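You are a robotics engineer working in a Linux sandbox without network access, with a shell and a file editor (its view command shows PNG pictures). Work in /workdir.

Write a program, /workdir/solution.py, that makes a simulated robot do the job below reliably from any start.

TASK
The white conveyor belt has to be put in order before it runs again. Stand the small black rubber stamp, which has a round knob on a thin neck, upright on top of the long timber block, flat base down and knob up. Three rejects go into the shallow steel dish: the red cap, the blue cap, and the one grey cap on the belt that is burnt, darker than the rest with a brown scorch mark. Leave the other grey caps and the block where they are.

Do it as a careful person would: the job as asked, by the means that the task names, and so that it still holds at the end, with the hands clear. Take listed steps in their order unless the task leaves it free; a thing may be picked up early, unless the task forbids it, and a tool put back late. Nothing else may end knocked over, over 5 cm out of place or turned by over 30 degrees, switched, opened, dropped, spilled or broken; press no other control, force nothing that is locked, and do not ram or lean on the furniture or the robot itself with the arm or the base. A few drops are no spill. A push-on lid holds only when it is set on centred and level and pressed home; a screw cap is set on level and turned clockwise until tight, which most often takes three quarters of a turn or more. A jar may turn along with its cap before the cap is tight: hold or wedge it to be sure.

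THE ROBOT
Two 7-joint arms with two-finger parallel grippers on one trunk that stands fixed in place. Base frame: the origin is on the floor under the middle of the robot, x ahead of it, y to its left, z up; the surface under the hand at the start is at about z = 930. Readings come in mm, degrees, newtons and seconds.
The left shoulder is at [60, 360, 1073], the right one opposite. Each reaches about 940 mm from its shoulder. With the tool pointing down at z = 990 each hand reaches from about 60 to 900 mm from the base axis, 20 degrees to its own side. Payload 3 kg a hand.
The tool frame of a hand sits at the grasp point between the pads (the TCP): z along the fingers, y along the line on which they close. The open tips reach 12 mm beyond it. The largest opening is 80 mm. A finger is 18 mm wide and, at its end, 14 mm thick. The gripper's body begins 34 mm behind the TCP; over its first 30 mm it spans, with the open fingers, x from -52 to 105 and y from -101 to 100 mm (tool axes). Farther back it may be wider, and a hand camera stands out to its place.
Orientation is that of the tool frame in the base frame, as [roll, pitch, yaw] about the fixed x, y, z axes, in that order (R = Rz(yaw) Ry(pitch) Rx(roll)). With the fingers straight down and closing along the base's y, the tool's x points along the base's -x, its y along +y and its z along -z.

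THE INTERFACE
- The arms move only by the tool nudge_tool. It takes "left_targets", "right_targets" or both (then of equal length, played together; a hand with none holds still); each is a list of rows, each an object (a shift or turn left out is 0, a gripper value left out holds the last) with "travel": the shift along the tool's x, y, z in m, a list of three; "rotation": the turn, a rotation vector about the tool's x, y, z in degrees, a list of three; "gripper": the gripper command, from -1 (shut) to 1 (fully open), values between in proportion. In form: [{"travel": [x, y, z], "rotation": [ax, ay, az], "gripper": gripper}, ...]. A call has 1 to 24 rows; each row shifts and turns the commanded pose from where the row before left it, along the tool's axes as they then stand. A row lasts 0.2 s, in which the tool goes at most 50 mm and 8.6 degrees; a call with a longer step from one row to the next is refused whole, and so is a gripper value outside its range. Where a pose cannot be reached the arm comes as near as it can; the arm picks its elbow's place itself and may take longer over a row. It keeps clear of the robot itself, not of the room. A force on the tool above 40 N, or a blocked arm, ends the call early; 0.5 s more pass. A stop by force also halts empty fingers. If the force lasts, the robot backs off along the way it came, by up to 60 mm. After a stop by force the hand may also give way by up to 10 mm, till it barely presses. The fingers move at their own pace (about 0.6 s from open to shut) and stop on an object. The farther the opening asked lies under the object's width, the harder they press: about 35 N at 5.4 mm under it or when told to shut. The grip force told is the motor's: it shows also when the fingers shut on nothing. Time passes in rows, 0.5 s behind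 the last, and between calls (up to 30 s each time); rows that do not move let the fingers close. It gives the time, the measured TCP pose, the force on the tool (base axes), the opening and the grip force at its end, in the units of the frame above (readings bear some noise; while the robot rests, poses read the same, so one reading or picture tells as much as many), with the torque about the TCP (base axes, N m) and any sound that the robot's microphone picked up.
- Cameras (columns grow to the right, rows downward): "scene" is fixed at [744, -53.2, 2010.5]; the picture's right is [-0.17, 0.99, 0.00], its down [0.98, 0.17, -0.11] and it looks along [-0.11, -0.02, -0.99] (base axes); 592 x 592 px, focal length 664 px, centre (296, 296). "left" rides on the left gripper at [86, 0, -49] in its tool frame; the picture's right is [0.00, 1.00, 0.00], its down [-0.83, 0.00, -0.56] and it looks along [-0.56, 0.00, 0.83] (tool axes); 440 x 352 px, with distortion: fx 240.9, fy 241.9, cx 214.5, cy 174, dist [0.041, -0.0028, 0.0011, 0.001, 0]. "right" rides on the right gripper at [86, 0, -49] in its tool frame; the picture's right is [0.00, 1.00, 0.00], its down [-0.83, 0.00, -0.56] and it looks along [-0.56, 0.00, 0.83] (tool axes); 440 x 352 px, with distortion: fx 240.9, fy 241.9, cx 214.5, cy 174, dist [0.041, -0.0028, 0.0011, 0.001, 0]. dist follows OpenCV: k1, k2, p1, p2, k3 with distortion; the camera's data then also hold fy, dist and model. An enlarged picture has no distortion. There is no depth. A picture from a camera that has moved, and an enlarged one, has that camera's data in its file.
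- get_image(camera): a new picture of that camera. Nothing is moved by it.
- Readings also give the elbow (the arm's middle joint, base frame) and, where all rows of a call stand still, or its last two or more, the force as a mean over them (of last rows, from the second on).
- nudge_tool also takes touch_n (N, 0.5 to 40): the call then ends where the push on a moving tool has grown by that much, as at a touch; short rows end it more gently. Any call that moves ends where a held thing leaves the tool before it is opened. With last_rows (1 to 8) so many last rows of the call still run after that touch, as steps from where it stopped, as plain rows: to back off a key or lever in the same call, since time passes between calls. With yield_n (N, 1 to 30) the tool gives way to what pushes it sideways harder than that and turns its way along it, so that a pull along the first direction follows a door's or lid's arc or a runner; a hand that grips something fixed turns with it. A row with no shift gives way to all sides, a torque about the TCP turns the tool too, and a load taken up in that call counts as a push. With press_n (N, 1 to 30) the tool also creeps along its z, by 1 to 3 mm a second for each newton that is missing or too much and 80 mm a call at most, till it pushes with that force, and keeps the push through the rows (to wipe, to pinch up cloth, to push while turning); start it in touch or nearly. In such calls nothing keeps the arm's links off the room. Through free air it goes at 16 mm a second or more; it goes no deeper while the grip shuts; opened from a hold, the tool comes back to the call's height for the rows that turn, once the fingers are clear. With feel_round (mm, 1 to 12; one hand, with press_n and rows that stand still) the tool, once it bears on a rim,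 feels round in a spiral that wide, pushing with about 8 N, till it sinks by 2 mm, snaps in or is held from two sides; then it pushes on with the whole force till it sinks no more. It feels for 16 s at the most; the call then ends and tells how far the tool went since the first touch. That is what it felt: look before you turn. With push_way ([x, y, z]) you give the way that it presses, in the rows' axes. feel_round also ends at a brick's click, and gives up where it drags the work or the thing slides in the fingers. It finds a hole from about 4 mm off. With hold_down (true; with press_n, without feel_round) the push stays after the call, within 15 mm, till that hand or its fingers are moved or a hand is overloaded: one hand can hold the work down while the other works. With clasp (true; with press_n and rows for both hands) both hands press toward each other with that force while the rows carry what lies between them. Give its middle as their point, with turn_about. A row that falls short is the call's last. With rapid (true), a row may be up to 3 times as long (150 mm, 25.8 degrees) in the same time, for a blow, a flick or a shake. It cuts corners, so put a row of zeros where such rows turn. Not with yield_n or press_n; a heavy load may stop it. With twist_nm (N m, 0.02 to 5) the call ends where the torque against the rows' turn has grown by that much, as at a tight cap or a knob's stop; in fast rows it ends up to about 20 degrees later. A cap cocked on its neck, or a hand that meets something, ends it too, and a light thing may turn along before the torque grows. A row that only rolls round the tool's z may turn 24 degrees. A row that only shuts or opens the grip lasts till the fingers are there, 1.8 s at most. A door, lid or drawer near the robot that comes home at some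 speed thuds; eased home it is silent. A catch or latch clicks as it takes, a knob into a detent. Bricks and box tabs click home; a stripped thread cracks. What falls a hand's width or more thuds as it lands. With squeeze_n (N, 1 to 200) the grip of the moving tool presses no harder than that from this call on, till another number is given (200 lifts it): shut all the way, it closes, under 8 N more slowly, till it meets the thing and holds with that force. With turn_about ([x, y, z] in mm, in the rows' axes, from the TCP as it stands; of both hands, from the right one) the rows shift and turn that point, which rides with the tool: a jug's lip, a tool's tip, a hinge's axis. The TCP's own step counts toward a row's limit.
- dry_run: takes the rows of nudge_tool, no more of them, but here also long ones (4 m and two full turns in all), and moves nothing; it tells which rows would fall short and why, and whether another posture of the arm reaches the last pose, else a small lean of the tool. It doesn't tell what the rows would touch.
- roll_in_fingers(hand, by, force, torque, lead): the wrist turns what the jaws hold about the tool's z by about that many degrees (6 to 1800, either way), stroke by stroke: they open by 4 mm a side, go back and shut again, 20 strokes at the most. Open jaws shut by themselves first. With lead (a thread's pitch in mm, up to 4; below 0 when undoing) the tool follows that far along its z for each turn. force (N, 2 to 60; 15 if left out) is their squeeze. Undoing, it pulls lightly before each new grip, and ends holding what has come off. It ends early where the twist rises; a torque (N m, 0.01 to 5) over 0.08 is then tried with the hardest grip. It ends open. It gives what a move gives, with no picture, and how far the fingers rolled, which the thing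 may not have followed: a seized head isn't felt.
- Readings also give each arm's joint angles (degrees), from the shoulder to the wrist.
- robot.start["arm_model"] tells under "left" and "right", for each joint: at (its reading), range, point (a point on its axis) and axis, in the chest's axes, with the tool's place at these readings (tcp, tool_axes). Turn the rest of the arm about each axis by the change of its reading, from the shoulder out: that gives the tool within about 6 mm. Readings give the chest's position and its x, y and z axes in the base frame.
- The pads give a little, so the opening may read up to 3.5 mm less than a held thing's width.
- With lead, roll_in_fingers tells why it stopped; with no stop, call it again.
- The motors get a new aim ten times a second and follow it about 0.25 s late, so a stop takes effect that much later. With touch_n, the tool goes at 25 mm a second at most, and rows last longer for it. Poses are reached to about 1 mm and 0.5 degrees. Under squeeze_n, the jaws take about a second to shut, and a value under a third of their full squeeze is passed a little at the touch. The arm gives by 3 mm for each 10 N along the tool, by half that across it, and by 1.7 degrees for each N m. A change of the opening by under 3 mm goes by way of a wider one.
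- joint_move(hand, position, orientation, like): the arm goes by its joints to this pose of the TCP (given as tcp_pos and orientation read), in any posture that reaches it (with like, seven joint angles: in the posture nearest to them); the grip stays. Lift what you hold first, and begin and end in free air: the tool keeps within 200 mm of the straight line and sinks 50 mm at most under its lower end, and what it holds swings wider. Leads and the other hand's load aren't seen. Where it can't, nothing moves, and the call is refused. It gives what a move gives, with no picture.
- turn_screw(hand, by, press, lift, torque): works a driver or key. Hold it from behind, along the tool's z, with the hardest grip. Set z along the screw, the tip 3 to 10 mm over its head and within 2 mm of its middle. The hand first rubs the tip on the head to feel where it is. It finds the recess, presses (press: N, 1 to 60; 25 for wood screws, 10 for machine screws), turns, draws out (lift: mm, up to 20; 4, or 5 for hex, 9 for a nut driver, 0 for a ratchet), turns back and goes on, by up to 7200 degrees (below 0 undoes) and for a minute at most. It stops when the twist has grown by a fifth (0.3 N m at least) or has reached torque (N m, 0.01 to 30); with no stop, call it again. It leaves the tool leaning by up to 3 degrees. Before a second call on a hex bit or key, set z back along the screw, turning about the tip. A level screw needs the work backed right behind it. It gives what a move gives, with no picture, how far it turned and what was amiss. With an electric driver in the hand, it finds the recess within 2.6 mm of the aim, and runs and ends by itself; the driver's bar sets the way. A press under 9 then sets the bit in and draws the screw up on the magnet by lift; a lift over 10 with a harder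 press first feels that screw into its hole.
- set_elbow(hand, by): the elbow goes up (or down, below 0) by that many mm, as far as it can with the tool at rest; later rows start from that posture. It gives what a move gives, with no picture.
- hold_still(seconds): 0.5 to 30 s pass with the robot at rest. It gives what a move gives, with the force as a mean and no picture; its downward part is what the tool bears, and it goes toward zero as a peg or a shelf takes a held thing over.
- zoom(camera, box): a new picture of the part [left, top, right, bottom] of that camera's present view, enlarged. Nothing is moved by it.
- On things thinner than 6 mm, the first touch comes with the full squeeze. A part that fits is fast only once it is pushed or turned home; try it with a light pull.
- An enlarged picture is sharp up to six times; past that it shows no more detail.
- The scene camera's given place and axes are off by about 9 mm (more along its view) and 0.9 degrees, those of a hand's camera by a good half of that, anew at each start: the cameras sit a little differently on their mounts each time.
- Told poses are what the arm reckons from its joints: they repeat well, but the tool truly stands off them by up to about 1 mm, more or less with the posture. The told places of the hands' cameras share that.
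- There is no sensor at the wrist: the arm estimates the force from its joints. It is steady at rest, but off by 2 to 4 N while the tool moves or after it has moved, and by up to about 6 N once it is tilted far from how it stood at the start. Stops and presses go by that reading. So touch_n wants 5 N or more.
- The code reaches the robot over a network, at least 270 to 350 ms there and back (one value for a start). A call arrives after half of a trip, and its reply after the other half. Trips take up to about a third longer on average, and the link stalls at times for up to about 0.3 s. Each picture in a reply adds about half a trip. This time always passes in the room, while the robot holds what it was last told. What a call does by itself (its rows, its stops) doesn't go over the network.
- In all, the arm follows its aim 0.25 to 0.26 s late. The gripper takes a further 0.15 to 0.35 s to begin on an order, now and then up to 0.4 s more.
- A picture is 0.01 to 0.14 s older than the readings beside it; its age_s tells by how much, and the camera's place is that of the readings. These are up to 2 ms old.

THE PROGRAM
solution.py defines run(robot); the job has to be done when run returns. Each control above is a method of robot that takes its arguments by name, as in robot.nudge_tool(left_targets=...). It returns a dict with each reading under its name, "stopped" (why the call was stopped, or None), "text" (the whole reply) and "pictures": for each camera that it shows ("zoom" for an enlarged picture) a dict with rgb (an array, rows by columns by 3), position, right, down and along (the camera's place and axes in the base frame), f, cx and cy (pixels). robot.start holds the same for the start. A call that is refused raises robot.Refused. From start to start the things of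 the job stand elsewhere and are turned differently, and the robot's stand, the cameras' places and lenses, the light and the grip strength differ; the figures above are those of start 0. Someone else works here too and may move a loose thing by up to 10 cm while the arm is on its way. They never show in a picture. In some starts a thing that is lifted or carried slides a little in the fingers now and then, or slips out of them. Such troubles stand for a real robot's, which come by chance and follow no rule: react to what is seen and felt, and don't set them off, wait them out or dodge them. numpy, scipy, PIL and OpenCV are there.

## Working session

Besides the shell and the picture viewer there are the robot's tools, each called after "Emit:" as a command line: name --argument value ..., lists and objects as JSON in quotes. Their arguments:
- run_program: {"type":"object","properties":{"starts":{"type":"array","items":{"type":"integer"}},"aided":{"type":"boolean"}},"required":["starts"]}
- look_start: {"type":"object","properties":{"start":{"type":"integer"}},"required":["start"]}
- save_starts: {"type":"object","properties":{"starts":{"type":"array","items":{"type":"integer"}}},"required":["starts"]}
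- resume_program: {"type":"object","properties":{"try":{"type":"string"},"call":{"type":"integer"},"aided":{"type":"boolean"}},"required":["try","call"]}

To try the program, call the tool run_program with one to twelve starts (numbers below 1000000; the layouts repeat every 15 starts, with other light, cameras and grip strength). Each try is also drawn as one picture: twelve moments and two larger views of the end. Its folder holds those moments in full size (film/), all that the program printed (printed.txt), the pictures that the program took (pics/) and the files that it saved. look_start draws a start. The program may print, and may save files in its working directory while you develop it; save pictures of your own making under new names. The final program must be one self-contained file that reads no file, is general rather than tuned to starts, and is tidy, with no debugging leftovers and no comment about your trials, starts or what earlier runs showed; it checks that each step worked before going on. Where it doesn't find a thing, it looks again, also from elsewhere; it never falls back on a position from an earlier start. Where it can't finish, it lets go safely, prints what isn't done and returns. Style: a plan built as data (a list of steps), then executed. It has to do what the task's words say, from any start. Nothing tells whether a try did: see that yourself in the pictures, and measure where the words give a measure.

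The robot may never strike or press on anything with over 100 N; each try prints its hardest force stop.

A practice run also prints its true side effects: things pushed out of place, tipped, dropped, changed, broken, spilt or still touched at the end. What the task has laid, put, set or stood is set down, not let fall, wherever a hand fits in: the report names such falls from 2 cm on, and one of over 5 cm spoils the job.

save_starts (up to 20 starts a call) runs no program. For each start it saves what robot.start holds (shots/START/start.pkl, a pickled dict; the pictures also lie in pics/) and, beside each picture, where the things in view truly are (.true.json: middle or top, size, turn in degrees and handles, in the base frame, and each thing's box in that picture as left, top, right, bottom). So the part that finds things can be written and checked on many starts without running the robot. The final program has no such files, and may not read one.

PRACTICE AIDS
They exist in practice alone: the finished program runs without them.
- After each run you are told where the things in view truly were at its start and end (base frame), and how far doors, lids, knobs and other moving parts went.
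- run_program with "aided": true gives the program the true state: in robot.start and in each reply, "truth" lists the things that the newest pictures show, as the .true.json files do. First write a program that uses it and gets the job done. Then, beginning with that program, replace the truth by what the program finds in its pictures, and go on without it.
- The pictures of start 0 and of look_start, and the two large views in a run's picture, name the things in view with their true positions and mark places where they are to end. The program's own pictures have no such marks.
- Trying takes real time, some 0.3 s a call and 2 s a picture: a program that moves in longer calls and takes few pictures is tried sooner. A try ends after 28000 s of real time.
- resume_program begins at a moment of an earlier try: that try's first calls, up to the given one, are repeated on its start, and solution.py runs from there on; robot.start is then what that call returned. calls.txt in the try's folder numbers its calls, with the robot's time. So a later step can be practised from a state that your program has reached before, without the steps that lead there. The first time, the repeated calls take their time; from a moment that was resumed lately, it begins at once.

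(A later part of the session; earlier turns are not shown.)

```bash
cd /workdir/dev; cat p4_rig.py p5_plan.py
```

```text
from p3_vision import *


# ---------------------------------------------------------------- the robot's controls

FREE_PACE, CARRY_PACE, SWEEP_PACE, SLOW_PACE, FINE_PACE = (45.0, 8.0), (28.0, 6.0), (14.0, 4.0), (5.0, 4.0), (1.5, 2.0)
ROWS_A_CALL = 24
LOAD_BALL = balls([[0, 0, 10]], 60.0)


class Mishap(Exception):
    """Something went otherwise than planned, so that it is time to look and plan again."""
    weight = 1


class DeadEnd(Mishap):
    """Looking or planning has come to nothing."""
    weight = 4


class Hindrance(Mishap):
    """A hand could not get to a pose."""
    weight = 2

    def __init__(self, hand, pose, reason):
        super().__init__(f"the {hand} hand cannot go on: {reason}")
        self.hand, self.pose = hand, pose


class Rig:
    """The robot's controls, in terms of poses."""

    def __init__(self, robot):
        self.robot, self.reading = robot, robot.start
        self.arms = {hand: Arm(hand, robot.start) for hand in HANDS}
        self.mounts = {camera: np.zeros(6) for camera in MOUNT_DOUBT}
        self.frames = {camera: np.shape(picture["rgb"])[1::-1] for camera, picture in robot.start["pictures"].items()}

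    def pose(self, hand):
        pose = shift(self.reading[hand + "_tcp_pos"])
        pose[:3, :3] = Rotation.from_euler("xyz", self.reading[hand + "_orientation"], degrees=True).as_matrix()
        return pose

    def joints(self, hand):
        return np.array(self.reading[hand + "_joint angles"])

    def opening(self, hand):
        return self.reading[hand + "_width"]

    @property
    def stopped(self):
        return self.reading["stopped"]

    def rows(self, hand, poses):
        stops = np.concatenate([self.pose(hand)[None], poses])
        return [{"travel": (step[:3, 3] / 1000).tolist(), "rotation": rotation_vector(step).tolist()}
                for step in np.linalg.inv(stops[:-1]) @ stops[1:]]

    def nudge(self, hand, rows, **options):
        self.reading = self.robot.nudge_tool(**{hand + "_targets": rows}, **options)
        return self.stopped

    def reaches(self, hand, poses):
        """Whether the arm can go straight from pose to pose."""
        try:
            return "fall short" not in self.robot.dry_run(**{hand + "_targets": self.rows(hand, poses)})["text"]
        except self.robot.Refused:
            return False

    def feel(self, hand, goal, pace, **options):
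        """Go straight toward the goal, and tell what stopped the hand, if anything did."""
        rows = self.rows(hand, between(self.pose(hand), goal, *pace))
        for first in range(0, len(rows), ROWS_A_CALL):
            if self.nudge(hand, rows[first:first + ROWS_A_CALL], **options):
                break
        return self.stopped

    def check_stop(self, hand, goal):
        if self.stopped and "left the tool" in self.stopped:
            raise Mishap(f"the {hand} hand has lost what it held")
        if self.stopped:
            raise Hindrance(hand, goal, self.stopped)

    def glide(self, hand, goal, pace=FREE_PACE, **options):
        """Go straight to the goal."""
        if max(gap(self.pose(hand), goal)) < 2:
            return
        self.feel(hand, goal, pace, **options)
        self.check_stop(hand, goal)
        distance, angle = gap(self.pose(hand), goal)
        if distance > 12 or angle > 6:
            raise Hindrance(hand, goal, "its aim is out of reach")

    def swing(self, hand, goal, joints):
        """Go by the joints, through free air, to the goal in the given posture, or else to a place just short of it."""
        with warnings.catch_warnings():
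            warnings.simplefilter("ignore")
            angles = Rotation.from_matrix(goal[:3, :3]).as_euler("xyz", degrees=True)
        inward = unit((self.arms[hand].shoulder - goal[:3, 3]) * [1, 1, 0])
        for short in (0, 10, 25, 45, 70):
            with suppress(self.robot.Refused):
                self.reading = self.robot.joint_move(hand=hand, position=(goal[:3, 3] + short * inward).tolist(),
                                                     orientation=angles.tolist(), like=joints.tolist())
                self.check_stop(hand, goal)
                return True
        return False

    def grip(self, hand, opening, **options):
        """Send the fingers to an opening, and tell where they end."""
        self.nudge(hand, [{"gripper": 2 * opening / FULL_OPENING - 1}, {}, {}], **options)
        return self.opening(hand)

    def look(self, camera, box=None):
        if box is None:
            picture = self.robot.get_image(camera=camera)["pictures"][camera]
        else:
            picture = self.robot.zoom(camera=camera, box=box)["pictures"]["zoom"]
        spheres, fingers = [], []
        for hand in HANDS:
            pose, opening = self.pose(hand), self.opening(hand)
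            if hand == camera:
                fingers = [apply(pose, corners(np.subtract(low, 4), np.add(high, 4)))
                           for low, high in finger_boxes(opening)]
            else:
                spheres += [self.arms[hand].link_balls(self.joints(hand)[None])[0],
                            carry(pose, np.vstack([HAND_BALLS, finger_balls(opening), LOAD_BALL]))]
        return View(camera, picture, self.mounts[camera], np.vstack(spheres), fingers)

    def enlarge(self, view, place, field):
        """An enlarged picture, field mm high, of a place that the camera's present view shows."""
        frame = np.array(self.frames[view.camera])
        size = frame * np.clip(field * view.scale(place) / frame[1], 1 / 6, 1)
        corner = np.clip(view.project(place) - size / 2, 0, frame - size)
        return self.look(view.camera, np.r_[corner, corner + size].astype(int).tolist())
from p4_rig import *


# ---------------------------------------------------------------- planning

HOVER, LIFT, FLOOR_GAP, PAD_END, PINCH_DEPTH = 70.0, 30.0, 2.5, 12.0, 9.0
OPENINGS = {"stamp": 42.0, "cap": 54.0, "dish": 30.0}
RELEASE_OPENINGS = {"stamp": 44.0, "cap": 48.0, "dish": 24.0}
LAST_LOOK = {"stamp": HOVER, "cap": HOVER, "dish": 2 * HOVER}
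RELAY_COST, BASE_HOLD_COST = 3.0, 3.0
ELBOW_ROOM = {"stamp": 60.0, "cap": 60.0, "dish": 100.0}
WAY_ROOM, HOP, WIDE_TURN, BENDS = 16.0, 170.0, 140.0, (0.0, 0.2, -0.2, 0.45, -0.45)
SAFE_LEVEL, SWING = BELT_Z + 230, 50.0
STAMP_ROOM = ((-110, -25, BLOCK_SIZE[2]), (110, 25, BLOCK_SIZE[2] + 80))
HANDY_SPOT = np.array([570.0, 0.0, BELT_Z])
CAMERA_PLACE, CAMERA_SLANT = np.array([86.0, 0.0, -49.0]), 34.2


def lack(value, least, plenty):
    """A cost: none from plenty on, 1 at least, and endless under that."""
    return np.where(value < least, np.inf, (np.maximum(plenty - value, 0) / (plenty - least)) ** 2)


def crowding(places, others):
    """For each place and each other one, the cost of having caps at both."""
    return lack(np.linalg.norm((places[:, None] - others)[..., :2], axis=2), 2 * CAP_RADIUS, 52)


def outlook(costs, pair_costs, count):
    """For each place, the least cost at which so many more can be chosen along with it."""
    if count == 0:
        return np.zeros(len(costs))
    return np.array([(left + outlook(left, pair_costs, count - 1)).min() for left in costs + pair_costs])


def hand_pose(place, heading, lean):
    """A hand that points down and leans toward the heading, which is also the way that its camera looks."""
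    return shift(place) @ turn(Z, heading) @ turn(Y, -np.asarray(lean, float)) @ turn(Y, 180)


def backed(poses, distance=HOVER):
    return poses @ shift(-distance * Z)


def lifted(poses, height=LIFT):
    return shift(height * Z) @ poses


def wall_pinch(around, side, slant, depth=PINCH_DEPTH):
    """Tool poses, in the dish's frame, that pinch its wall; the slant is a lean along the rim."""
    wall = shift([DISH_RADIUS - 1, 0, DISH_HEIGHT]) @ turn(Y, DISH_FLARE) @ DOWN @ shift(np.multiply.outer(depth, Z))
    return turn(Z, around) @ wall @ turn(Z, 90 * side) @ turn(Y, slant)


def stamp_holds():
    """Tool poses in the stamp's frame, with costs and labels: on the knob and, at need, across an end of the base."""
    spin, lean, flip = grid(np.arange(0, 360, 5), np.arange(-48, 79, 6), [0, 180])
    knob = shift(KNOB_HEIGHT * Z) @ turn(Z, spin) @ turn(Y, 90 + lean) @ turn(Z, flip)
    end, around, side = grid([-31, -28, 28, 31], np.arange(0, 360, 10), [0, 180])
    base = shift(np.outer(end, X) + STAMP_BASE[2] / 2 * Z) @ turn(Z, around) @ turn(X, 90) @ turn(Z, side)
    room = stamp_distance(apply(base, finger_balls(OPENINGS["stamp"])[:, :3])).min(axis=1)
    base_costs = BASE_HOLD_COST + 2 * lack(room, 6, 9) + (np.abs(end) - 28) / 3
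    costs, labels = np.r_[((lean - 22) / 50) ** 2, base_costs], np.r_[lean + flip, 1000 + side + np.sign(end)]
    return np.concatenate([knob, base]), costs, labels


def skin_balls(shape):
    return balls(np.vstack(SHAPES[shape]))


@dataclass
class Move:
    """How one hand takes a thing, and in what pose it leaves it at the goal."""
    hand: str
    goal: str
    grasp: np.ndarray
    rest: np.ndarray
    cost: float


class Planner:
    def __init__(self, arms, world):
        self.arms, self.world = arms, world
        self.hindered = {hand: [] for hand in arms}
        self.reserved = np.empty((0, 3))

    def shunned(self, hand, poses):
        """A cost for poses like those at which the hand has been hindered."""
        costs = np.zeros(len(poses))
        for pose in self.hindered[hand]:
            near = np.linalg.norm(poses[:, :3, 3] - pose[:3, 3], axis=1) < 2 * HOVER
            costs += 4 * near * (np.linalg.norm(rotation_vector(pose[:3, :3].T @ poses[:, :3, :3]), axis=1) < 30)
        return costs

    def strain(self, hand, poses, costs, opening, held=None):
        """Add to the costs how tight each pose is for the hand and the arm; also gives the postures."""
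        arm, clearance = self.arms[hand], self.world.clearance
        joints = np.zeros((len(poses), 7))
        hovering = backed(poses, LAST_LOOK[shape_of(held)] if held else HOVER)
        slack = np.min([arm.slack(stage) for stage in (poses, hovering, lifted(poses))], axis=0)
        costs = costs + 2 * lack(slack, 3, 40) + self.shunned(hand, poses)
        fingers = finger_balls(opening)
        whole = np.vstack([HAND_BALLS, fingers])
        tests = (lambda at: 3 * lack(clearance(carry(at, fingers), [held], floor_slack=30), 1.5, 14),
                 lambda at: 3 * lack(clearance(carry(at, HAND_BALLS), [held]), 3, 22),
                 lambda at: lack(clearance(carry(backed(at, HOVER / 2), whole), [held]), 3, 10))
        for test in tests:
            alive = np.isfinite(costs)
            if alive.any():
                costs[alive] += test(poses[alive])
        alive = np.isfinite(costs)
        if alive.any():
            joints[alive], more = self.postures(hand, poses[alive])
            costs[alive] += more
        return costs, joints

    def postures(self, hand, poses):
        """The arm's postures for tool poses, and how tight each is for its joints and links."""
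        arm = self.arms[hand]
        joints, reached = arm.solve(poses)
        links = arm.link_balls(joints)
        return joints, (np.where(reached, 0, np.inf) + lack(arm.freedom(joints), 6, 30)
                        + lack(self.world.clearance(links, guard=RAIL_HEIGHT), 0, 30)
                        + lack(self.world.clearance(links[:, 3:]), -20, 30).clip(max=1) * 2)

    @staticmethod
    def grasps(thing):
        """Tool poses that take hold of a thing, their costs, and a label that is the same for like holds."""
        if thing.shape == "stamp":
            poses, costs, labels = stamp_holds()
            poses = thing.pose @ poses
            costs += 6 * poses[:, 2, 1] ** 2 + lack(-poses[:, 2, 2], 0.15, 0.5)
        elif thing.shape == "dish":
            around, side, slant = grid(np.arange(0, 360, 10), [-1, 1], [-30, -15, 0, 15, 30])
            return thing.pose @ wall_pinch(around, side, slant), (slant / 30) ** 2, around // 30 + 12 * side
        else:
            heading, labels = grid(np.arange(0, 360, 10), np.arange(-42, 43, 7))
            poses, costs = hand_pose(np.tile(thing.place, (len(heading), 1)), heading, labels), (labels / 30) ** 2
        wide = OPENINGS[thing.shape] / 2 + 14
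        tips = apply(poses, corners((-9, -wide, PAD_END), (9, wide, PAD_END)))
        rise = np.maximum(thing.floor + FLOOR_GAP - tips[..., 2].min(axis=1), 0)
        upward = poses[:, 2, :3] * [1, 0, 1]
        offset = upward * (rise / np.maximum((upward ** 2).sum(axis=1), 1e-3))[:, None]
        return poses @ shift(offset), costs + 2 * lack(PAD_END + offset[:, 2], 3, 9), labels

    def holds(self, name):
        """The feasible holds on a thing as (cost, hand, tool pose, posture), the best first."""
        thing = self.world.things[name]
        poses, costs, labels = self.grasps(thing)
        options = []
        for hand in HANDS:
            totals, joints = self.strain(hand, poses, costs, OPENINGS[thing.shape], name)
            bests = {np.where(labels == label, totals, np.inf).argmin() for label in np.unique(labels)}
            options += [(totals[best], hand, poses[best], joints[best]) for best in bests if np.isfinite(totals[best])]
        return sorted(options, key=lambda option: option[0])

    def lies_past_block(self, name):
        """Whether the arm that fetches a thing would pass where the stamp is to stand."""
        for _, hand, grasp, joints in self.holds(name)[:1]:
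            arm = np.vstack([self.arms[hand].link_balls(joints[None])[0], carry(grasp, HAND_BALLS)])
            arm = carry(np.linalg.inv(self.world.things["block"].pose), arm)
            return bool((box_distance(arm[:, :3], *STAMP_ROOM) - arm[:, 3]).min() < 20)
        return False

    def spots_on_block(self):
        """Upright poses along the block's top, and their costs."""
        along, yaw = grid(np.arange(-90, 91, 30), np.arange(0, 360, 10))
        poses = self.world.things["block"].pose @ shift(np.outer(along, X) + BLOCK_SIZE[2] * Z) @ turn(Z, yaw)
        return poses, (along / 80) ** 2 + 1.5 * np.sin(np.radians(yaw)) ** 2

    def access(self, name, places):
        """How hard it is, at best, to set a cap down at each of the places."""
        spot, heading, lean = grid(np.arange(len(places)), np.arange(0, 360, 30), [-28, 0, 28])
        poses = hand_pose(places[spot.astype(int)] + 15 * Z, heading, lean)
        costs = [self.strain(hand, poses, (lean / 30) ** 2, RELEASE_OPENINGS["cap"], name)[0] for hand in HANDS]
        return np.min(costs, axis=0).reshape(len(places), -1).min(axis=1)

    def spots_in_dish(self, name):
        """Free places in the dish, best those that leave handy ones for the caps to come; failing all, on top."""
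        world, middle = self.world, np.r_[self.world.things["dish"].place[:2], DISH_FLOOR]
        places = middle + np.vstack([ring(33, 0, 12), ring(20, 0, 6)])
        others = [world.things[other].place for other in world.caps_in_dish() if other != name]
        costs = crowding(places, np.reshape(others, (-1, 3))).sum(axis=1) + np.repeat([0.0, 0.7], [12, 6])
        to_come = len(REJECTS) - 1 - len(others)
        if to_come:
            later = outlook(costs + self.access(name, places), crowding(places, places), to_come).clip(max=99)
            costs += (later - later.min()).clip(max=8)
        places, costs = np.vstack([places, middle + ring(20, CAP_HEIGHT, 6)]), np.r_[costs, np.full(6, 12.0)]
        spot, yaw = grid(np.arange(len(places)), np.arange(0, 360, 20))
        return shift(places[spot.astype(int)]) @ turn(Z, yaw), costs[spot.astype(int)]

    def spots_on_belt(self, name):
        """Free places that both hands reach with ease, clear of the reserved ones and of the dish's home."""
        world, least = self.world, ELBOW_ROOM[shape_of(name)]
        places = HANDY_SPOT + np.column_stack(grid(np.arange(-100, 151, 50), np.arange(-200, 201, 50), [0]))
        kept = [*self.reserved, *([] if name == "dish" or world.dish_home is None else [world.dish_home[:3, 3]])]
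        room = np.min([world.clearance(balls(places + 20 * Z)[:, None], [name], floor_slack=999),
                       *(np.linalg.norm(places - place, axis=1) - DISH_RADIUS for place in kept)], axis=0)
        costs = ((places - HANDY_SPOT) ** 2).sum(axis=1) / 150 ** 2 + 4 * lack(room, least, least + 80)
        best, yaw = grid(np.argsort(costs)[:10], np.arange(0, 360, 20))
        return shift(places[best.astype(int)]) @ turn(Z, yaw), costs[best.astype(int)]

    def spots_at_home(self):
        """The dish's poses in its own place, if that is free; the less turned the better."""
        yaw, home = np.arange(-180, 180, 10), self.world.dish_home
        room = self.world.clearance(balls([home[:3, 3] + 20 * Z], DISH_RADIUS)[None], ["dish"], 999, guard=-999)[0]
        return home @ turn(Z, yaw), (yaw / 20) ** 2 + lack(room, -5, 0)

    def rests(self, name, goal):
        """Poses in which a thing may be left at the goal, and their costs."""
        if goal in ("block", "home"):
            return self.spots_on_block() if goal == "block" else self.spots_at_home()
        thing = self.world.things[name]
        spots, costs = self.spots_in_dish(name) if goal == "dish" else self.spots_on_belt(name)
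        return spots @ shift(-thing.place * [1, 1, 0] - thing.floor * Z) @ thing.pose, costs

    def release(self, name, rests, hand, hold, joints):
        """The best tool pose for letting go in one of the rests, and its cost; hold is the thing's pose in the tool."""
        poses = rests[0] @ np.linalg.inv(hold)
        costs, postures = self.strain(hand, poses, rests[1], RELEASE_OPENINGS[shape_of(name)], name)
        costs += (np.abs(postures - joints).max(axis=1) / 150) ** 2
        return poses[costs.argmin()], costs.min()

    def move(self, name, goal):
        """The best way to bring a thing to the goal in one go, or None."""
        rests, best = self.rests(name, goal), None
        for cost, hand, grasp, joints in self.holds(name):
            if best is None or cost + rests[1].min() < best.cost:
                hold = np.linalg.inv(grasp) @ self.world.things[name].pose
                release, more = self.release(name, rests, hand, hold, joints)
                if cost + more < (np.inf if best is None else best.cost):
                    best = Move(hand, goal, grasp, release @ hold, cost + more)
        return best

    def next_move(self, name, goal):
        """The move to the goal or, where two moves are much the easier, to a handier place on the belt; or None."""
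        direct = self.move(name, goal)
        relay = None if direct and direct.cost < RELAY_COST else self.move(name, "belt")
        if relay is None:
            return direct
        thing = self.world.things[name]
        self.world.things[name] = replace(thing, pose=relay.rest, floor=BELT_Z)
        onward = self.move(name, goal)
        self.world.things[name] = thing
        if onward and (direct is None or relay.cost + onward.cost + RELAY_COST < direct.cost):
            return relay
        return direct

    def raised(self, hand, pose, rise):
        """The pose lifted by so much, and drawn in as far as the arm's length asks."""
        arm = self.arms[hand]
        if rise <= 0:
            return pose
        inward = unit((arm.shoulder - pose[:3, 3]) * [1, 1, 0])
        options = shift(np.outer(np.arange(0, 400, 5), inward) + rise * Z) @ pose
        return options[np.argmax(arm.slack(options) > min(20, arm.slack(pose)))]

    def aloft(self, hand, pose, spheres):
        """The pose raised till the spheres and the wrist stand above everything on the belt."""
        return self.raised(hand, pose, SAFE_LEVEL - lowest(carry(pose, np.vstack([spheres, WRIST_BALL]))))

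    def routes(self, hand, start, goal, spheres, skip):
        """Clear ways of straight legs from start to goal, the lowest first; some bend round what stands between.

        Halfway through a wide turn the tool faces as the joints would have it, so that the wrist is not wound up.
        """
        arm, ends = self.arms[hand], np.array([start, goal])
        tightest = self.world.clearance(carry(ends, spheres), skip).min() - 1
        aside, wide = np.cross(Z, goal[:3, 3] - start[:3, 3]), gap(start, goal)[1] > WIDE_TURN
        facing = arm.forward(arm.solve(ends)[0].mean(axis=0)[None])[0][0] if wide else partway(start, goal, [0.5])[0]
        for height, bend in product(np.arange(ends[:, 2, 3].min(), BELT_Z + 400, 15), BENDS):
            first, last = (self.raised(hand, end, height - end[2, 3]) for end in ends)
            middle = shift((first[:3, 3] + last[:3, 3]) / 2 + bend * aside - facing[:3, 3]) @ facing
            if bend and (np.linalg.norm(aside) < 160 or arm.slack(middle) < 10):
                continue
            stops = [start, first, *([middle] if bend or wide else []), last, goal]
            legs = [between(a, b, 15, 6) for a, b in zip(stops, stops[1:])]
            steps = np.arange(sum(map(len, legs[1:-1])))
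            from_ends = np.pad(np.minimum(steps + 1, steps[::-1]), (len(legs[0]), len(legs[-1])))
            room = self.world.clearance(carry(np.concatenate(legs), spheres), skip)
            if np.all(room > np.minimum(tightest + 3 * from_ends, WAY_ROOM)):
                yield np.array(stops[1:])

    def spares_arm(self, hand, joints, stops):
        """Whether the arm's links stay clear as it follows the tool from a posture straight from stop to stop."""
        arm, postures = self.arms[hand], [joints]
        stops = [arm.forward(joints[None])[0][0], *stops]
        for pose in np.concatenate([between(a, b, 60, 15) for a, b in zip(stops, stops[1:])]):
            postures.append(arm.solve(pose[None], postures[-1], 15)[0][0])
        room = self.world.clearance(arm.link_balls(np.array(postures)), guard=RAIL_HEIGHT)
        return room.min() > min(room[0], 0) - 5

    def doorstep(self, start, goal, spheres, skip):
        """A clear pose, still at the start's height, from which it is only a hop to a far goal; or None."""
        way = (goal[:3, 3] - start[:3, 3]) * [1, 1, 0]
        if np.linalg.norm(way) < HOP + 60:
            return None
        pose = shift(start[:3, 3] + way - HOP * unit(way) - goal[:3, 3]) @ goal
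        return pose if self.world.clearance(carry(pose, spheres), skip) > WAY_ROOM else None

    def flight(self, hand, joints, goal, spheres):
        """Poses and postures, a short swing apart, that lead aloft from a posture to a place over the goal."""
        arm, over = self.arms[hand], self.aloft(hand, goal, spheres)
        last = arm.solve(over[None], arm.solve(goal[None])[0])[0][0]
        way = np.linspace(joints, last, 2 + int(np.abs(last - joints).max() / SWING))[1:]
        poses = np.array([*(self.aloft(hand, pose, spheres) for pose in arm.forward(way)[0][:-1]), over])
        return poses, arm.solve(poses, way)[0]

    def viewpoints(self, place, distance):
        """Hands and poses from which a hand's camera sees a place, each from another side, the best first."""
        far, slant, heading = grid(distance * np.array([1, 1.3, 1.7]), [10, 25, 40, 55], np.arange(0, 360, 15))
        poses = (hand_pose(np.tile(place, (len(far), 1)), heading, slant - CAMERA_SLANT)
                 @ shift(-CAMERA_PLACE - np.outer(far, turn(Y, -CAMERA_SLANT)[:3, 2])))
        room = self.world.clearance(carry(poses, np.vstack([HAND_BALLS, finger_balls(FULL_OPENING)])))
        costs = (slant / 35) ** 2 + 2 * (far / distance - 1) + lack(room, 30, 60)
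        costs[self.world.hidden(place, apply(poses, CAMERA_PLACE[None])[:, 0], 4)] = np.inf
        totals = np.array([self.strain(hand, poses, costs, FULL_OPENING)[0] for hand in HANDS])
        while np.isfinite(totals.min()):
            hand, best = np.unravel_index(totals.argmin(), totals.shape)
            yield HANDS[hand], poses[best]
            totals[:, np.cos(np.radians(heading - heading[best])) > 0.4] = np.inf
```

```bash
cd /workdir/dev; cat p6_rake.py
```

```text
from p5_plan import *


# ---------------------------------------------------------------- planning to draw in a stamp that no hand reaches
#
# The empty dish serves as a rake: pinched by its wall and stood on edge, it reaches past the fingers.
# Its blade is the part that is low enough to meet the lying stamp. Places on the belt are complex numbers here.

RAYS = np.exp(2j * np.pi * np.arange(24) / 24)
STAMP_DISCS = np.array([*((x, 0, z, 3) for x, z in product((-28, 28), (3, 17))),
                        *((x, 0, 10, 10) for x in (-21, -10, 0, 10, 21)), (0, 0, 48, 5), (0, 0, KNOB_HEIGHT, 11)])
STAMP_CENTRE, STAMP_GYRATION = 16.0, 34.0
BLADE_TOP, RUN_UP, SKIP_HEIGHTS = 26.0, 8.0, np.arange(38.0, 100.0, 10.0)
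AIM_ERRORS, FRICTION_ANGLES = np.array([-4.0, 0.0, 4.0]), np.radians([36, 22, 36])
EASY_REACH, PASSING_ROOM, HAND_ROOM, DETOUR = 790.0, 40.0, 80.0, 0.6
SEARCH_STAGES = ((12, 45, 0.6), (6, 35, 1.2), (4, 70, 3.0))
MOVABLE = ("stamp", "dish", *REJECTS)


def planar(points):
    return points[..., 0] + 1j * points[..., 1]


def spatial(places, z=0.0):
    return np.stack(np.broadcast_arrays(places.real, places.imag, z), axis=-1)


def along_rays(places):
    return np.stack([places.real, places.imag], axis=-1) @ np.array([RAYS.real, RAYS.imag])


def blades(tilt, height):
    """For dishes so tilted and so high over the belt: how far the blade extends along each ray, and the dish's z."""
    sine, cosine = np.sin(np.radians(tilt))[:, None], np.cos(np.radians(tilt))[:, None]
    z, radius = np.array(DISH_PROFILE).T
    lows = z * cosine - radius * sine
    room = BLADE_TOP - height[:, None] - lows + lows.min(axis=1, keepdims=True)
    angles = np.arccos(np.clip(1 - room / (radius * sine), -1, 1))[..., None] * np.linspace(-1, 1, 9)
    arcs = (z * sine)[..., None] + radius[:, None] * (np.cos(angles) * cosine[..., None] + 1j * np.sin(angles))
    extents = np.where(room[..., None] >= 0, along_rays(arcs).max(axis=2), -999).max(axis=1)
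    return extents, BELT_Z + height - lows.min(axis=1)


def extent_toward(extents, directions):
    angles = np.abs(np.angle(RAYS / directions[:, None]))
    return (extents * np.maximum(1 - angles / np.angle(RAYS[1]), 0)).sum(axis=1)


def pushed(discs, centre, extents, ways, friction, steps=60):
    """The stamp's discs, step by step, as blades go their ways: it slides with friction and without momentum."""
    each, radii, step, ahead = np.arange(len(ways)), STAMP_DISCS[:, 3], ways / steps, ways / np.abs(ways)
    for count in range(1, steps + 1):
        discs, centre = discs - step[:, None], centre - step
        beyond = along_rays(discs) - extents[:, None]
        gaps = beyond.max(axis=2) - radii
        deepest = gaps.argmin(axis=1)
        normal = RAYS[beyond[each, deepest].argmax(axis=1)]
        lever = 1j * (discs[each, deepest] - radii[deepest] * normal - centre) / STAMP_GYRATION
        sticking = ahead - lever * (lever.conj() * ahead).real / (1 + np.abs(lever) ** 2)
        force = normal * np.exp(1j * np.clip(np.angle(sticking / normal), -friction, friction))
        spin = (lever.conj() * force).real
        size = np.maximum(-gaps[each, deepest], 0) / np.maximum(((force + lever * spin) / normal).real, 0.4)
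        turned = (discs - centre[:, None]) * np.exp(1j * size * spin / STAMP_GYRATION)[:, None]
        centre = centre + size * force
        discs = centre[:, None] + turned
        yield discs + count * step[:, None]


def corner_distance(aside, over):
    return np.where((aside > 0) & (over > 0), np.hypot(aside, over), np.maximum(aside, over))


def grazing_distance(caps, points, ways):
    """The least gap to the caps that each set of points has as it goes its level way."""
    places = planar(np.reshape([cap.place for cap in caps], (-1, 3)))
    shares = (places - planar(points)[..., None]) / ways[:, None, None]
    aside = np.abs(shares - shares.real.clip(0, 1)).min(axis=2, initial=99) * np.abs(ways)[:, None]
    return corner_distance(aside - CAP_RADIUS, points[..., 2] - BELT_Z - CAP_HEIGHT - 3).min(axis=1)


def passing_distance(block, spheres, ways):
    """The least gap to the block that each set of spheres has as it goes its level way."""
    points, axis = spheres[..., :3] - block.place, planar(block.pose[:3, 0])
    half = (ways / axis)[:, None] / 2
    places, across = planar(points) / axis + half, 1j * half / np.abs(half)
    length, width, height = BLOCK_BOX[1]
    breadth = length * np.abs(across.real) + width * np.abs(across.imag)
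    aside = np.max([np.abs(places.real) - np.abs(half.real) - length, np.abs(places.imag) - np.abs(half.imag) - width,
                    np.abs((places / across).real) - breadth], axis=0)
    return (corner_distance(aside, points[..., 2] - height) - spheres[..., 3]).min(axis=1)


def breed(rate, low, high, chance, size=48):
    """Differential evolution in families, each of which starts between its own bounds; gives their best members.

    From stage to stage the worse families die out, and rate is told to be stricter.
    """
    def rated(numbers, bounds, strictness):
        return rate(numbers.reshape(-1, low.shape[1]), bounds.ravel(), strictness).reshape(bounds.shape)

    members = chance.uniform(low[:, None], high[:, None], (len(low), size, low.shape[1]))
    for families, generations, strictness in SEARCH_STAGES:
        costs = rated(members, np.full(members.shape[:2], np.inf), strictness)
        alive, rows = costs.min(axis=1).argsort()[:families], np.arange(families)[:, None]
        members, costs = members[alive], costs[alive]
        for _ in range(generations):
            ranked = members[rows, costs.argsort(axis=1)]
            leader, one, other = (ranked[rows, chance.integers(0, among, costs.shape)]
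                                  for among in (size // 4, size, size))
            trials = members + chance.uniform(0.3, 0.9, (families, size, 1)) * (leader - members + one - other)
            trials = trials.clip(low.min(axis=0), high.max(axis=0))
            tried = rated(trials, costs, strictness)
            members, costs = np.where((tried < costs)[..., None], trials, members), np.minimum(tried, costs)
    return members[rows, costs.argsort(axis=1)[:, :size // 4]].reshape(-1, low.shape[1])


@dataclass
class Stroke:
    """One straight sweep of the dish: the stamp's place, the tool's first pose and way, and the dish's pose in it."""
    hand: str
    place: np.ndarray
    start: np.ndarray
    way: np.ndarray
    hold: np.ndarray
    cost: float
    skip: float = 0.0

    @property
    def end(self):
        return shift(self.way) @ self.start

    @property
    def lane(self):
        return self.place + np.outer(np.linspace(0, 1, 8), self.way)


class RakePlanner(Planner):
    def __init__(self, arms, world):
        super().__init__(arms, world)
        self.chance = np.random.default_rng(0)

    def remoteness(self, discs):
        """How far a stamp, given by its discs, has to go for an easy grasp: inward, and aside to pass the block."""
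        middle, block = (discs[..., :4].mean(axis=-1) + 2 * discs[..., -1]).ravel() / 3, self.world.things["block"]
        sphere, needs = balls(spatial(middle, -999))[:, None], []
        for arm in self.arms.values():
            inward = planar(arm.shoulder) - middle
            aside = np.maximum(PASSING_ROOM - passing_distance(block, sphere, 250 * inward / np.abs(inward)), 0)
            needs.append(np.maximum(np.abs(inward) - EASY_REACH, 0) + DETOUR * aside)
        hemmed = np.maximum(HAND_ROOM - block.distance(spatial(middle, BELT_Z + 15)), 0) / 2
        return (np.min(needs, axis=0) + hemmed).reshape(discs.shape[:-1])

    def swung_up(self, stroke, pose):
        """A pose raised by a stroke's skip; turned about the shoulder, it stays as well in reach."""
        shoulder = self.arms[stroke.hand].shoulder
        away = pose[:3, 3] - shoulder
        swing = turn(np.cross(away, Z), np.degrees(stroke.skip / np.linalg.norm(away)))
        return shift(shoulder) @ swing @ shift(-shoulder) @ pose

    def with_skip(self, stroke):
        """The stroke with the least skip at which the dish passes over the stamp and the hand clears the block."""
        bulk = np.vstack([HAND_BALLS, carry(stroke.hold, skin_balls("dish"))])
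        for skip in SKIP_HEIGHTS:
            stroke = replace(stroke, skip=skip)
            way = between(self.swung_up(stroke, stroke.start), self.swung_up(stroke, stroke.end), 10, 5)
            if self.world.clearance(carry(way, bulk), MOVABLE).min() > WAY_ROOM:
                break
        return stroke

    def laid_out(self, numbers):
        """From a sweep's numbers: the dish's pose just behind the stamp, the tool's, the way, and the blade."""
        heading, length, yaw, tilt, share, height, around, slant, depth, flip = numbers.T
        stamp = self.world.things["stamp"]
        extents, z = blades(tilt, height)
        facing, ahead = np.exp(1j * np.radians(yaw)), np.exp(1j * np.radians(heading))
        left, right = (extent_toward(extents, side * ahead / facing) for side in (1j, -1j))
        place = planar(apply(stamp.pose, STAMP_CENTRE * Z[None]))[0] + 1j * ahead * (right - share * (left + right))
        discs = (planar(apply(stamp.pose, STAMP_DISCS[:, :3])) - place[:, None]) / facing[:, None]
        gaps = along_rays(discs) - extents[:, None] - STAMP_DISCS[:, 3:] - RUN_UP
        closing = along_rays(ahead / facing)[:, None]
        run = np.where(closing > 0.02, gaps / np.maximum(closing, 0.02), -999).max(axis=2).min(axis=1)
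        dishes = shift(spatial(place + run.clip(-200, 60) * ahead, z)) @ turn(Z, yaw) @ turn(Y, tilt)
        tools = dishes @ wall_pinch(around, 1, slant, depth) @ turn(Z, 180.0 * (flip > 0))
        return dishes, tools, length * ahead, extents

    def trails(self, dishes, ways, extents):
        """The stamp's discs after each fifth of each sweep, for each of a few errors of aim and frictions."""
        points = planar(apply(self.world.things["stamp"].pose, np.vstack([STAMP_DISCS[:, :3], STAMP_CENTRE * Z])))
        places = (planar(dishes[:, :3, 3]) + np.outer(AIM_ERRORS, 1j * ways / np.abs(ways))).reshape(-1, 1)
        facing, count = np.tile(planar(dishes[:, :3, 1]) / 1j, len(AIM_ERRORS)), len(AIM_ERRORS)
        points = (points - places) / facing[:, None]
        steps = list(pushed(points[:, :-1], points[:, -1], np.tile(extents, (count, 1)), np.tile(ways, count) / facing,
                            FRICTION_ANGLES.repeat(len(ways))))
        return (np.array(steps[11::12]) * facing[:, None] + places).reshape(5, count, len(ways), len(STAMP_DISCS))

    def rate_strokes(self, hand, numbers, bounds=np.inf, strictness=1.0):
        """What each sweep leaves to do and how tight it is, and whether it is sound; rated only as far as its bound."""
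        world, arm, block = self.world, self.arms[hand], self.world.things["block"]
        discs = planar(apply(world.things["stamp"].pose, STAMP_DISCS[:, :3]))
        dishes, tools, ways, extents = self.laid_out(numbers)
        costs = (PINCH_DEPTH - numbers[:, 8]) / 6 + (numbers[:, 5] / 13) ** 2 + np.abs(ways) / 400
        costs += 6 * (numbers[:, 4] - 0.5) ** 2
        sound, some = np.ones(len(costs), bool), np.ones(len(costs), bool)

        def need(values, least, plenty, weight=1.0):
            costs[some] += weight * lack(np.maximum(values, least), least, plenty)
            costs[some] += strictness * np.maximum(least - values, 0)
            sound[some] &= values > least - 0.5
            return costs < bounds

        ends = np.array([tools, shift(spatial(ways)) @ tools])
        need(np.degrees(np.arcsin(-tools[:, 2, 2])), 12, 30)
        need(arm.wrist_freedom(ends).min(axis=0) / 4, 6, 10)
        some = need(arm.slack(ends).min(axis=0), 1.5, 10)
        rim = carry(dishes[some], skin_balls("dish"))
        need(passing_distance(block, rim, ways[some]), 3, 8)
        need(grazing_distance(world.greys, rim, ways[some]), 6, 35, 5)
        need(np.minimum(world.inside(rim), world.inside(rim[..., :3] + spatial(ways[some, None]))).min(axis=1), 10, 25)
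        lane = spatial(discs.mean() + 0.2 * ways[some, None], BELT_Z)
        some = need(grazing_distance(world.greys, lane, 0.8 * ways[some]), 15, 85, 8)
        body = carry(tools[some], np.vstack([HAND_BALLS, finger_balls(3)]))
        need(lowest(body) - BELT_Z, 28, 40)
        need(lowest(carry(np.linalg.inv(dishes[some]) @ tools[some], HAND_BALLS)), 10, 22)
        some = need(passing_distance(block, body, ways[some]), -2, 8)
        trails = self.trails(dishes[some], ways[some], extents[some])
        before, left = self.remoteness(discs), self.remoteness(trails[-1]).mean(axis=0)
        costs[some] += left / 15
        need((before - left) / 2, min(4, before / 4), 10)
        need(np.abs(trails[-1] - planar(world.dish_home[:3, 3])).min(axis=(0, 2)) / 3, 30, 45)
        trails = spatial(trails, BELT_Z + 15)
        spheres = balls(trails.reshape(-1, 3), 10).reshape(*trails.shape[:-1], 4)
        need(world.clearance(spheres, ("block", *MOVABLE), 99).min(axis=(0, 1)), -6, 45, 12)
        need(block.distance(trails[2:]).min(axis=(0, 1, 3)), 0, 10)
        return costs, sound

    def stroke(self, hand):
        """The best sweep that a search finds for a hand, or None.

        A sweep is told by its heading and length; the dish's yaw and tilt, the part of its blade that meets the stamp,
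        and its height; the pinch's place on the rim, its slant and depth, and which way round the hand is.
        """
        stamp = self.world.things["stamp"]
        inward = bearing(self.arms[hand].shoulder - stamp.place)
        bounds = np.array([[(inward - 110, inward + 110), (50, 340), (inward + yaw, inward + yaw + 40), (30, 100),
                            (0, 1), (5, 15), (around, around + 130), (-36, 36), (2, PINCH_DEPTH), (-1, 1)]
                           for yaw, around in product(range(-120, 120, 40), (50, 180))], float)
        numbers = breed(lambda *given: self.rate_strokes(hand, *given)[0], bounds[..., 0], bounds[..., 1], self.chance)
        costs, sound = self.rate_strokes(hand, numbers)
        dishes, tools, ways, _ = self.laid_out(numbers)
        for poses in (tools, shift(spatial(ways)) @ tools):
            costs += np.where(sound, self.postures(hand, poses)[1] / 2, np.inf) + self.shunned(hand, poses)
        best = costs.argmin()
        if np.isinf(costs[best]):
            return None
        hold = np.linalg.inv(tools[best]) @ dishes[best]
        return self.with_skip(Stroke(hand, stamp.place, tools[best], spatial(ways[best]), hold, costs[best]))

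    def best_stroke(self):
        """The best sweep of three searches, two of them for the nearer hand; or None."""
        place = self.world.things["stamp"].place
        near, far = sorted(HANDS, key=lambda hand: np.linalg.norm(place - self.arms[hand].shoulder))
        return min(filter(None, map(self.stroke, (near, near, far))), key=lambda stroke: stroke.cost, default=None)

    def gate(self, stroke):
        """Where the dish enters and leaves a stroke's lane: over whichever end is the nearer to the dish."""
        ends, dish = (stroke.start, stroke.end), self.world.things["dish"]
        return self.swung_up(stroke, min(ends, key=lambda end: np.linalg.norm(end[:3, 3] - dish.place)))

    def fetch(self, stroke):
        """The best way to pinch the dish as a stroke needs it, or None."""
        dish, gate = self.world.things["dish"], self.gate(stroke)
        grasps = dish.pose @ turn(Z, np.arange(0, 360, 5)) @ np.linalg.inv(stroke.hold)
        turns = np.linalg.norm(rotation_vector(gate[:3, :3].T @ grasps[:, :3, :3]), axis=1)
        costs, joints = self.strain(stroke.hand, grasps, (turns / 90) ** 2, OPENINGS["dish"], "dish")
        costs += (np.abs(joints - self.postures(stroke.hand, gate[None])[0]).max(axis=1) / 100) ** 2
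        best = costs.argmin()
        return Move(stroke.hand, "home", grasps[best], dish.pose, costs[best]) if costs[best] < np.inf else None
```

```bash
cd /workdir/dev; sed -n 1,300p p7_job.py
```

```text
from p6_rake import *


# ---------------------------------------------------------------- doing the job

PARK = ((330, 540, 1320), 0, 0)
LOOKOUTS = (((660, 20, 1210), 60, -8), ((560, 130, 1270), -10, -10), ((700, 190, 1250), -90, -10),
            ((800, 90, 1250), -175, -30), ((520, 420, 1230), 170, -20))
WIDTHS = {"stamp": (15.0, 35.0), "cap": (15.0, 44.0), "dish": (1.2, 12.0)}
SEATING = {"stamp": 5.0, "cap": 5.0, "dish": 9.0}
SLIDES = {"stamp": 2.0, "cap": 5.0, "dish": 5.0}
ARRIVAL_HEIGHTS = {"block": LIFT, "dish": 45.0, "belt": LIFT, "home": LIFT}
LANDMARKS = ("block", "stamp", "red cap", "blue cap")
LEAST_SCORCH = 20.0
LANE_WIDTH = 110.0
ATTEMPTS, PATIENCE = 30, 16


def mirrored(hand, place, heading, lean):
    side = 1.0 if hand == "left" else -1.0
    return hand_pose(np.multiply(place, [1, side, 1]), side * heading, lean)


def unmoved(before, now, slack):
    """Whether two sightings of a thing agree within so many mm and degrees; a block's two ends are alike."""
    ends = (0, 180) if before.shape == "block" else (0,)
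    return before.rest == now.rest and any(max(gap(before.pose @ turn(Z, end), now.pose)) < slack for end in ends)


def unreachable(name):
    raise DeadEnd(f"no hand can take hold of the {name} and bring it where it has to go")


@dataclass
class Load:
    """What a hand holds: its name, its pose in the tool's frame, and the fingers' opening on it."""
    hand: str
    name: str
    hold: np.ndarray
    width: float


class Worker:
    def __init__(self, robot):
        self.rig, self.world = Rig(robot), World()
        self.planner = RakePlanner(self.rig.arms, self.world)
        self.load = None
        self.mislaid = set()
        self.dish_borrowed = False

    # ---- getting about

    def carried(self, hand):
        return self.load.name if self.load and self.load.hand == hand else None

    def bulk(self, hand):
        """Spheres, in the tool's frame, that cover a hand and what it holds."""
        load = [carry(self.load.hold, skin_balls(shape_of(self.load.name)))] if self.carried(hand) else []
        return np.vstack([HAND_BALLS, finger_balls(self.rig.opening(hand)), *load])

    def travel(self, hand, goal, onward=()):
        """Bring the hand to the goal: low and straight for a short way or with a load, else aloft by the joints."""
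        rig, name = self.rig, self.carried(hand)
        self.park(HANDS[1 - HANDS.index(hand)])
        start = rig.pose(hand)
        distance, angle = gap(start, goal)
        if name or (distance < 160 and angle < 50):
            for route in islice(self.planner.routes(hand, start, goal, self.bulk(hand), [name]), 6):
                stops = np.array([*route, *onward])
                if self.planner.spares_arm(hand, rig.joints(hand), stops) and rig.reaches(hand, stops):
                    for stop in route:
                        rig.glide(hand, stop, CARRY_PACE if name else FREE_PACE)
                    return
        self.fly(hand, goal)

    def fly(self, hand, goal):
        rig, bulk = self.rig, self.bulk(hand)
        pace = CARRY_PACE if self.carried(hand) else FREE_PACE
        rig.glide(hand, self.planner.aloft(hand, rig.pose(hand), bulk), pace)
        poses, postures = self.planner.flight(hand, rig.joints(hand), goal, bulk)
        for pose, joints in zip(poses, postures):
            if not rig.swing(hand, pose, joints):
                rig.glide(hand, pose, pace)
        rig.glide(hand, poses[-1], pace)
        rig.glide(hand, goal, pace)

    def park(self, hand):
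        if gap(self.rig.pose(hand), mirrored(hand, *PARK))[0] > 20:
            self.fly(hand, mirrored(hand, *PARK))

    def stow(self):
        for hand in HANDS:
            self.park(hand)

    # ---- looking

    def views_from(self, posts):
        """A picture from each of the hands' posts that can be got to."""
        for hand, pose in posts:
            try:
                self.travel(hand, pose)
            except Hindrance as hindrance:
                print(f"A view is left out, as {hindrance}")
            else:
                yield self.rig.look(hand)

    def overviews(self):
        """Pictures of the whole belt: from the scene camera, then from each hand at its lookouts."""
        self.stow()
        yield self.rig.look("scene")
        yield from self.views_from((hand, mirrored(hand, *lookout)) for hand, lookout in product(HANDS, LOOKOUTS))

    def close_ups(self, place, distance=230.0):
        """Pictures of one place, each from another side."""
        return self.views_from(self.planner.viewpoints(place, distance))

    def survey(self):
        """Find the things and the belt's edges, and learn how the cameras sit."""
        world, sightings = self.world, []
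        views = list(self.overviews())
        for name in LANDMARKS:
            found = [(view, thing) for view in views for thing in view.find(name, world)[:1]]
            if found:
                best = max((thing for _, thing in found),
                           key=lambda one: one.quality + sum(two.quality for _, two in found if apart(one, two) < 20))
                world.things[name] = best
                sightings += [(view, name, thing) for view, thing in found
                              if apart(thing, best) < (70 if view.camera == "scene" else 30)]
        if "block" not in world.things:
            raise DeadEnd("the block is not seen")
        self.rig.mounts, poses = calibrate(sightings, world.things, self.rig.mounts)
        for name, pose in poses.items():
            world.things[name].pose = pose
        for view in views:
            view.set_mount(self.rig.mounts[view.camera])
            view.mask_robot()
        dishes = [dish for view in views for dish in view.find_dish(world)]
        if dishes:
            self.note_dish(max(dishes, key=lambda dish: dish.quality))
        world.low, world.high = belt_edges(views, world)
        world.greys = grey_caps(views, world)

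    def pick_out_burnt_cap(self):
        """Look closely at the grey caps, the darkest first, till one shows the scorch mark."""
        world = self.world
        self.stow()
        scene = self.rig.look("scene")
        doubtful = list(world.greys)
        for cap in world.greys:
            if any(cap is other for other in doubtful) and scene.sees(cap.place + ring(25, 0, 8), world).all():
                close = self.rig.enlarge(scene, cap.place, 170)
                doubtful = [other for other in doubtful if not close.sees(other.place + ring(25, 0, 8), world).all()]
                if self.spot("burnt cap", close):
                    return
        for cap in doubtful + world.greys:
            view = next(self.close_ups(cap.place), None)
            if view and self.spot("burnt cap", self.rig.enlarge(view, cap.place, 120)):
                return
        raise DeadEnd("no grey cap shows a scorch mark")

    def burnt_caps(self, view):
        """What may be the burnt cap in a picture: a scorched cap, or once that was seen, a grey one in its place."""
        world, last = self.world, self.world.things.get("burnt cap")
        caps = [cap for cap in view.find("grey cap", world) if not world.in_dish(cap.place)]
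        found = sorted((cap for cap in caps if view.scorch(cap) > LEAST_SCORCH), key=view.scorch, reverse=True)
        if last:
            leeway = 60 if "burnt cap" in self.mislaid else 20
            found += [cap for cap in caps
                      if apart(cap, last) < leeway and all(apart(cap, grey) > 25 for grey in world.greys)]
            if world.in_dish(last.place) or "burnt cap" in self.mislaid:
                found += view.find_grey_in_dish(world) if "dish" in world.things else []
        return found

    def note_dish(self, dish):
        """Take in a sighting of the dish. Its home, and the caps in it, go along where someone else has moved it."""
        world, last = self.world, self.world.things.get("dish")
        if last and apart(last, dish) < 15 and dish.quality < last.quality - 0.1 and "dish" not in self.mislaid:
            return
        if last is None or (apart(last, dish) > 20 and not self.dish_borrowed):
            world.dish_home = dish.pose
            for name in world.caps_in_dish():
                world.things[name].pose = shift(dish.place - last.place) @ world.things[name].pose
        world.things["dish"] = dish
        self.dish_borrowed &= max(gap(world.dish_home, dish.pose)) > 20

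    def spot(self, name, view):
        """Take a thing's place from a picture, if the picture shows it."""
        world = self.world
        if name == "dish":
            found = view.find_dish(world)
        else:
            found = self.burnt_caps(view) if name == "burnt cap" else view.find(name, world)
        if not found:
            return False
        if name == "dish":
            self.note_dish(found[0])
        else:
            world.things[name] = found[0]
        if name == "burnt cap":
            world.greys = [grey for grey in world.greys if apart(grey, found[0]) > 20]
        self.mislaid.discard(name)
        return True

    def search(self, name):
        """Look for a thing where it was last known, then all over the belt."""
        last = self.world.things.get(name)
        near = self.close_ups(last.place + 10 * Z, 300.0) if last and name != "block" else []
        if not any(self.spot(name, view) for view in chain(islice(near, 2), self.overviews(), near)):
            self.mislaid.add(name)
            if name == "stamp":
                self.world.things.pop(name, None)
            raise DeadEnd(f"the {name} is not found")

    def locate(self, *names):
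        for name in names:
            if name not in self.world.things or name in self.mislaid:
                self.search(name)

    def stays(self, name, hand, slack):
        """Look at a thing again, from a hand that hovers there if it can, and tell whether it is where it was.

        A hand with a load does not go searching: the load is to be put down first.
        """
        before, hover = self.world.things[name], self.rig.pose(hand)
        if name == "block" and not self.rig.look("scene").belies(before):
            return True
        if name == "block" or not any(self.spot(name, self.rig.look(camera)) for camera in (hand, "scene")):
            if self.load:
                self.mislaid.add(name)
                raise Hindrance(hand, hover, f"the {name} is not seen where it was")
            self.search(name)
            if unmoved(before, self.world.things[name], slack):
                self.travel(hand, hover)
        return unmoved(before, self.world.things[name], slack)

    # ---- handling

    def take(self, name, move):
        """Grip and lift a thing. Tells False, with nothing touched, where it lies otherwise than planned for."""
        rig, hand, planned = self.rig, move.hand, self.world.things[name]
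        rig.grip(hand, OPENINGS[planned.shape])
        self.travel(hand, backed(move.grasp, LAST_LOOK[planned.shape]), [move.grasp])
        if not self.stays(name, hand, 10):
            return False
        hold = np.linalg.inv(move.grasp) @ planned.pose
        grasp = self.world.things[name].pose @ np.linalg.inv(hold)
        self.mislaid.add(name)
        rig.glide(hand, backed(grasp, 30), CARRY_PACE)
        rig.glide(hand, grasp, SLOW_PACE, touch_n=10)
        width = rig.grip(hand, 0)
        least, most = WIDTHS[planned.shape]
        if not least < width < most:
            raise Mishap(f"the fingers shut to {width:.0f} mm on the {name}")
        self.load = Load(hand, name, hold, width)
        self.dish_borrowed |= name == "dish"
        rig.glide(hand, lifted(grasp), SLOW_PACE)
        self.check_hold()
        return True

    def check_hold(self, may_slide=False):
        load = self.load
        before, load.width = load.width, self.rig.opening(load.hand)
        if load.width < 1.2:
            self.lose_track()
            raise Mishap(f"the {load.name} has slipped out of the fingers")
        if abs(load.width - before) > SLIDES[shape_of(load.name)] and not may_slide:
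            raise Mishap(f"the {load.name} has slid in the fingers")

    def lose_track(self):
        load, self.load = self.load, None
        thing, held = self.world.things[load.name], self.rig.pose(load.hand) @ load.hold
        thing.pose = shift((held[:3, 3] - thing.place) * [1, 1, 0]) @ thing.pose
        if load.name == "dish":
            thing.pose = shift(thing.place) @ turn(Z, twist(held))

    def deliver(self, goal):
        """Carry the held thing to the goal, see that the goal has not moved, and set the thing down there."""
        rig, planner, load = self.rig, self.planner, self.load
        for _ in range(3):
            release, cost = planner.release(load.name, planner.rests(load.name, goal), load.hand, load.hold,
                                            rig.joints(load.hand))
            if not np.isfinite(cost):
                break
            hover = planner.raised(load.hand, release, ARRIVAL_HEIGHTS[goal])
            doorstep = planner.doorstep(rig.pose(load.hand), hover, self.bulk(load.hand), [load.name])
            if goal == "dish" and doorstep is not None:
                self.travel(load.hand, doorstep, [hover])
                self.check_hold()
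            self.travel(load.hand, hover, [lifted(release), release])
            self.check_hold(may_slide=goal == "dish")
            if goal in ("belt", "home") or self.stays(goal, load.hand, 6):
                return self.set_down(release, goal)
        raise DeadEnd(f"there is no way to leave the {load.name} at the {goal}")

    def put_aside(self):
        """Put down what is held: the dish in its own place if the hand can, and anything else on a free spot."""
        if self.load.name == "dish":
            with suppress(DeadEnd):
                return self.deliver("home")
        self.deliver("belt")
```

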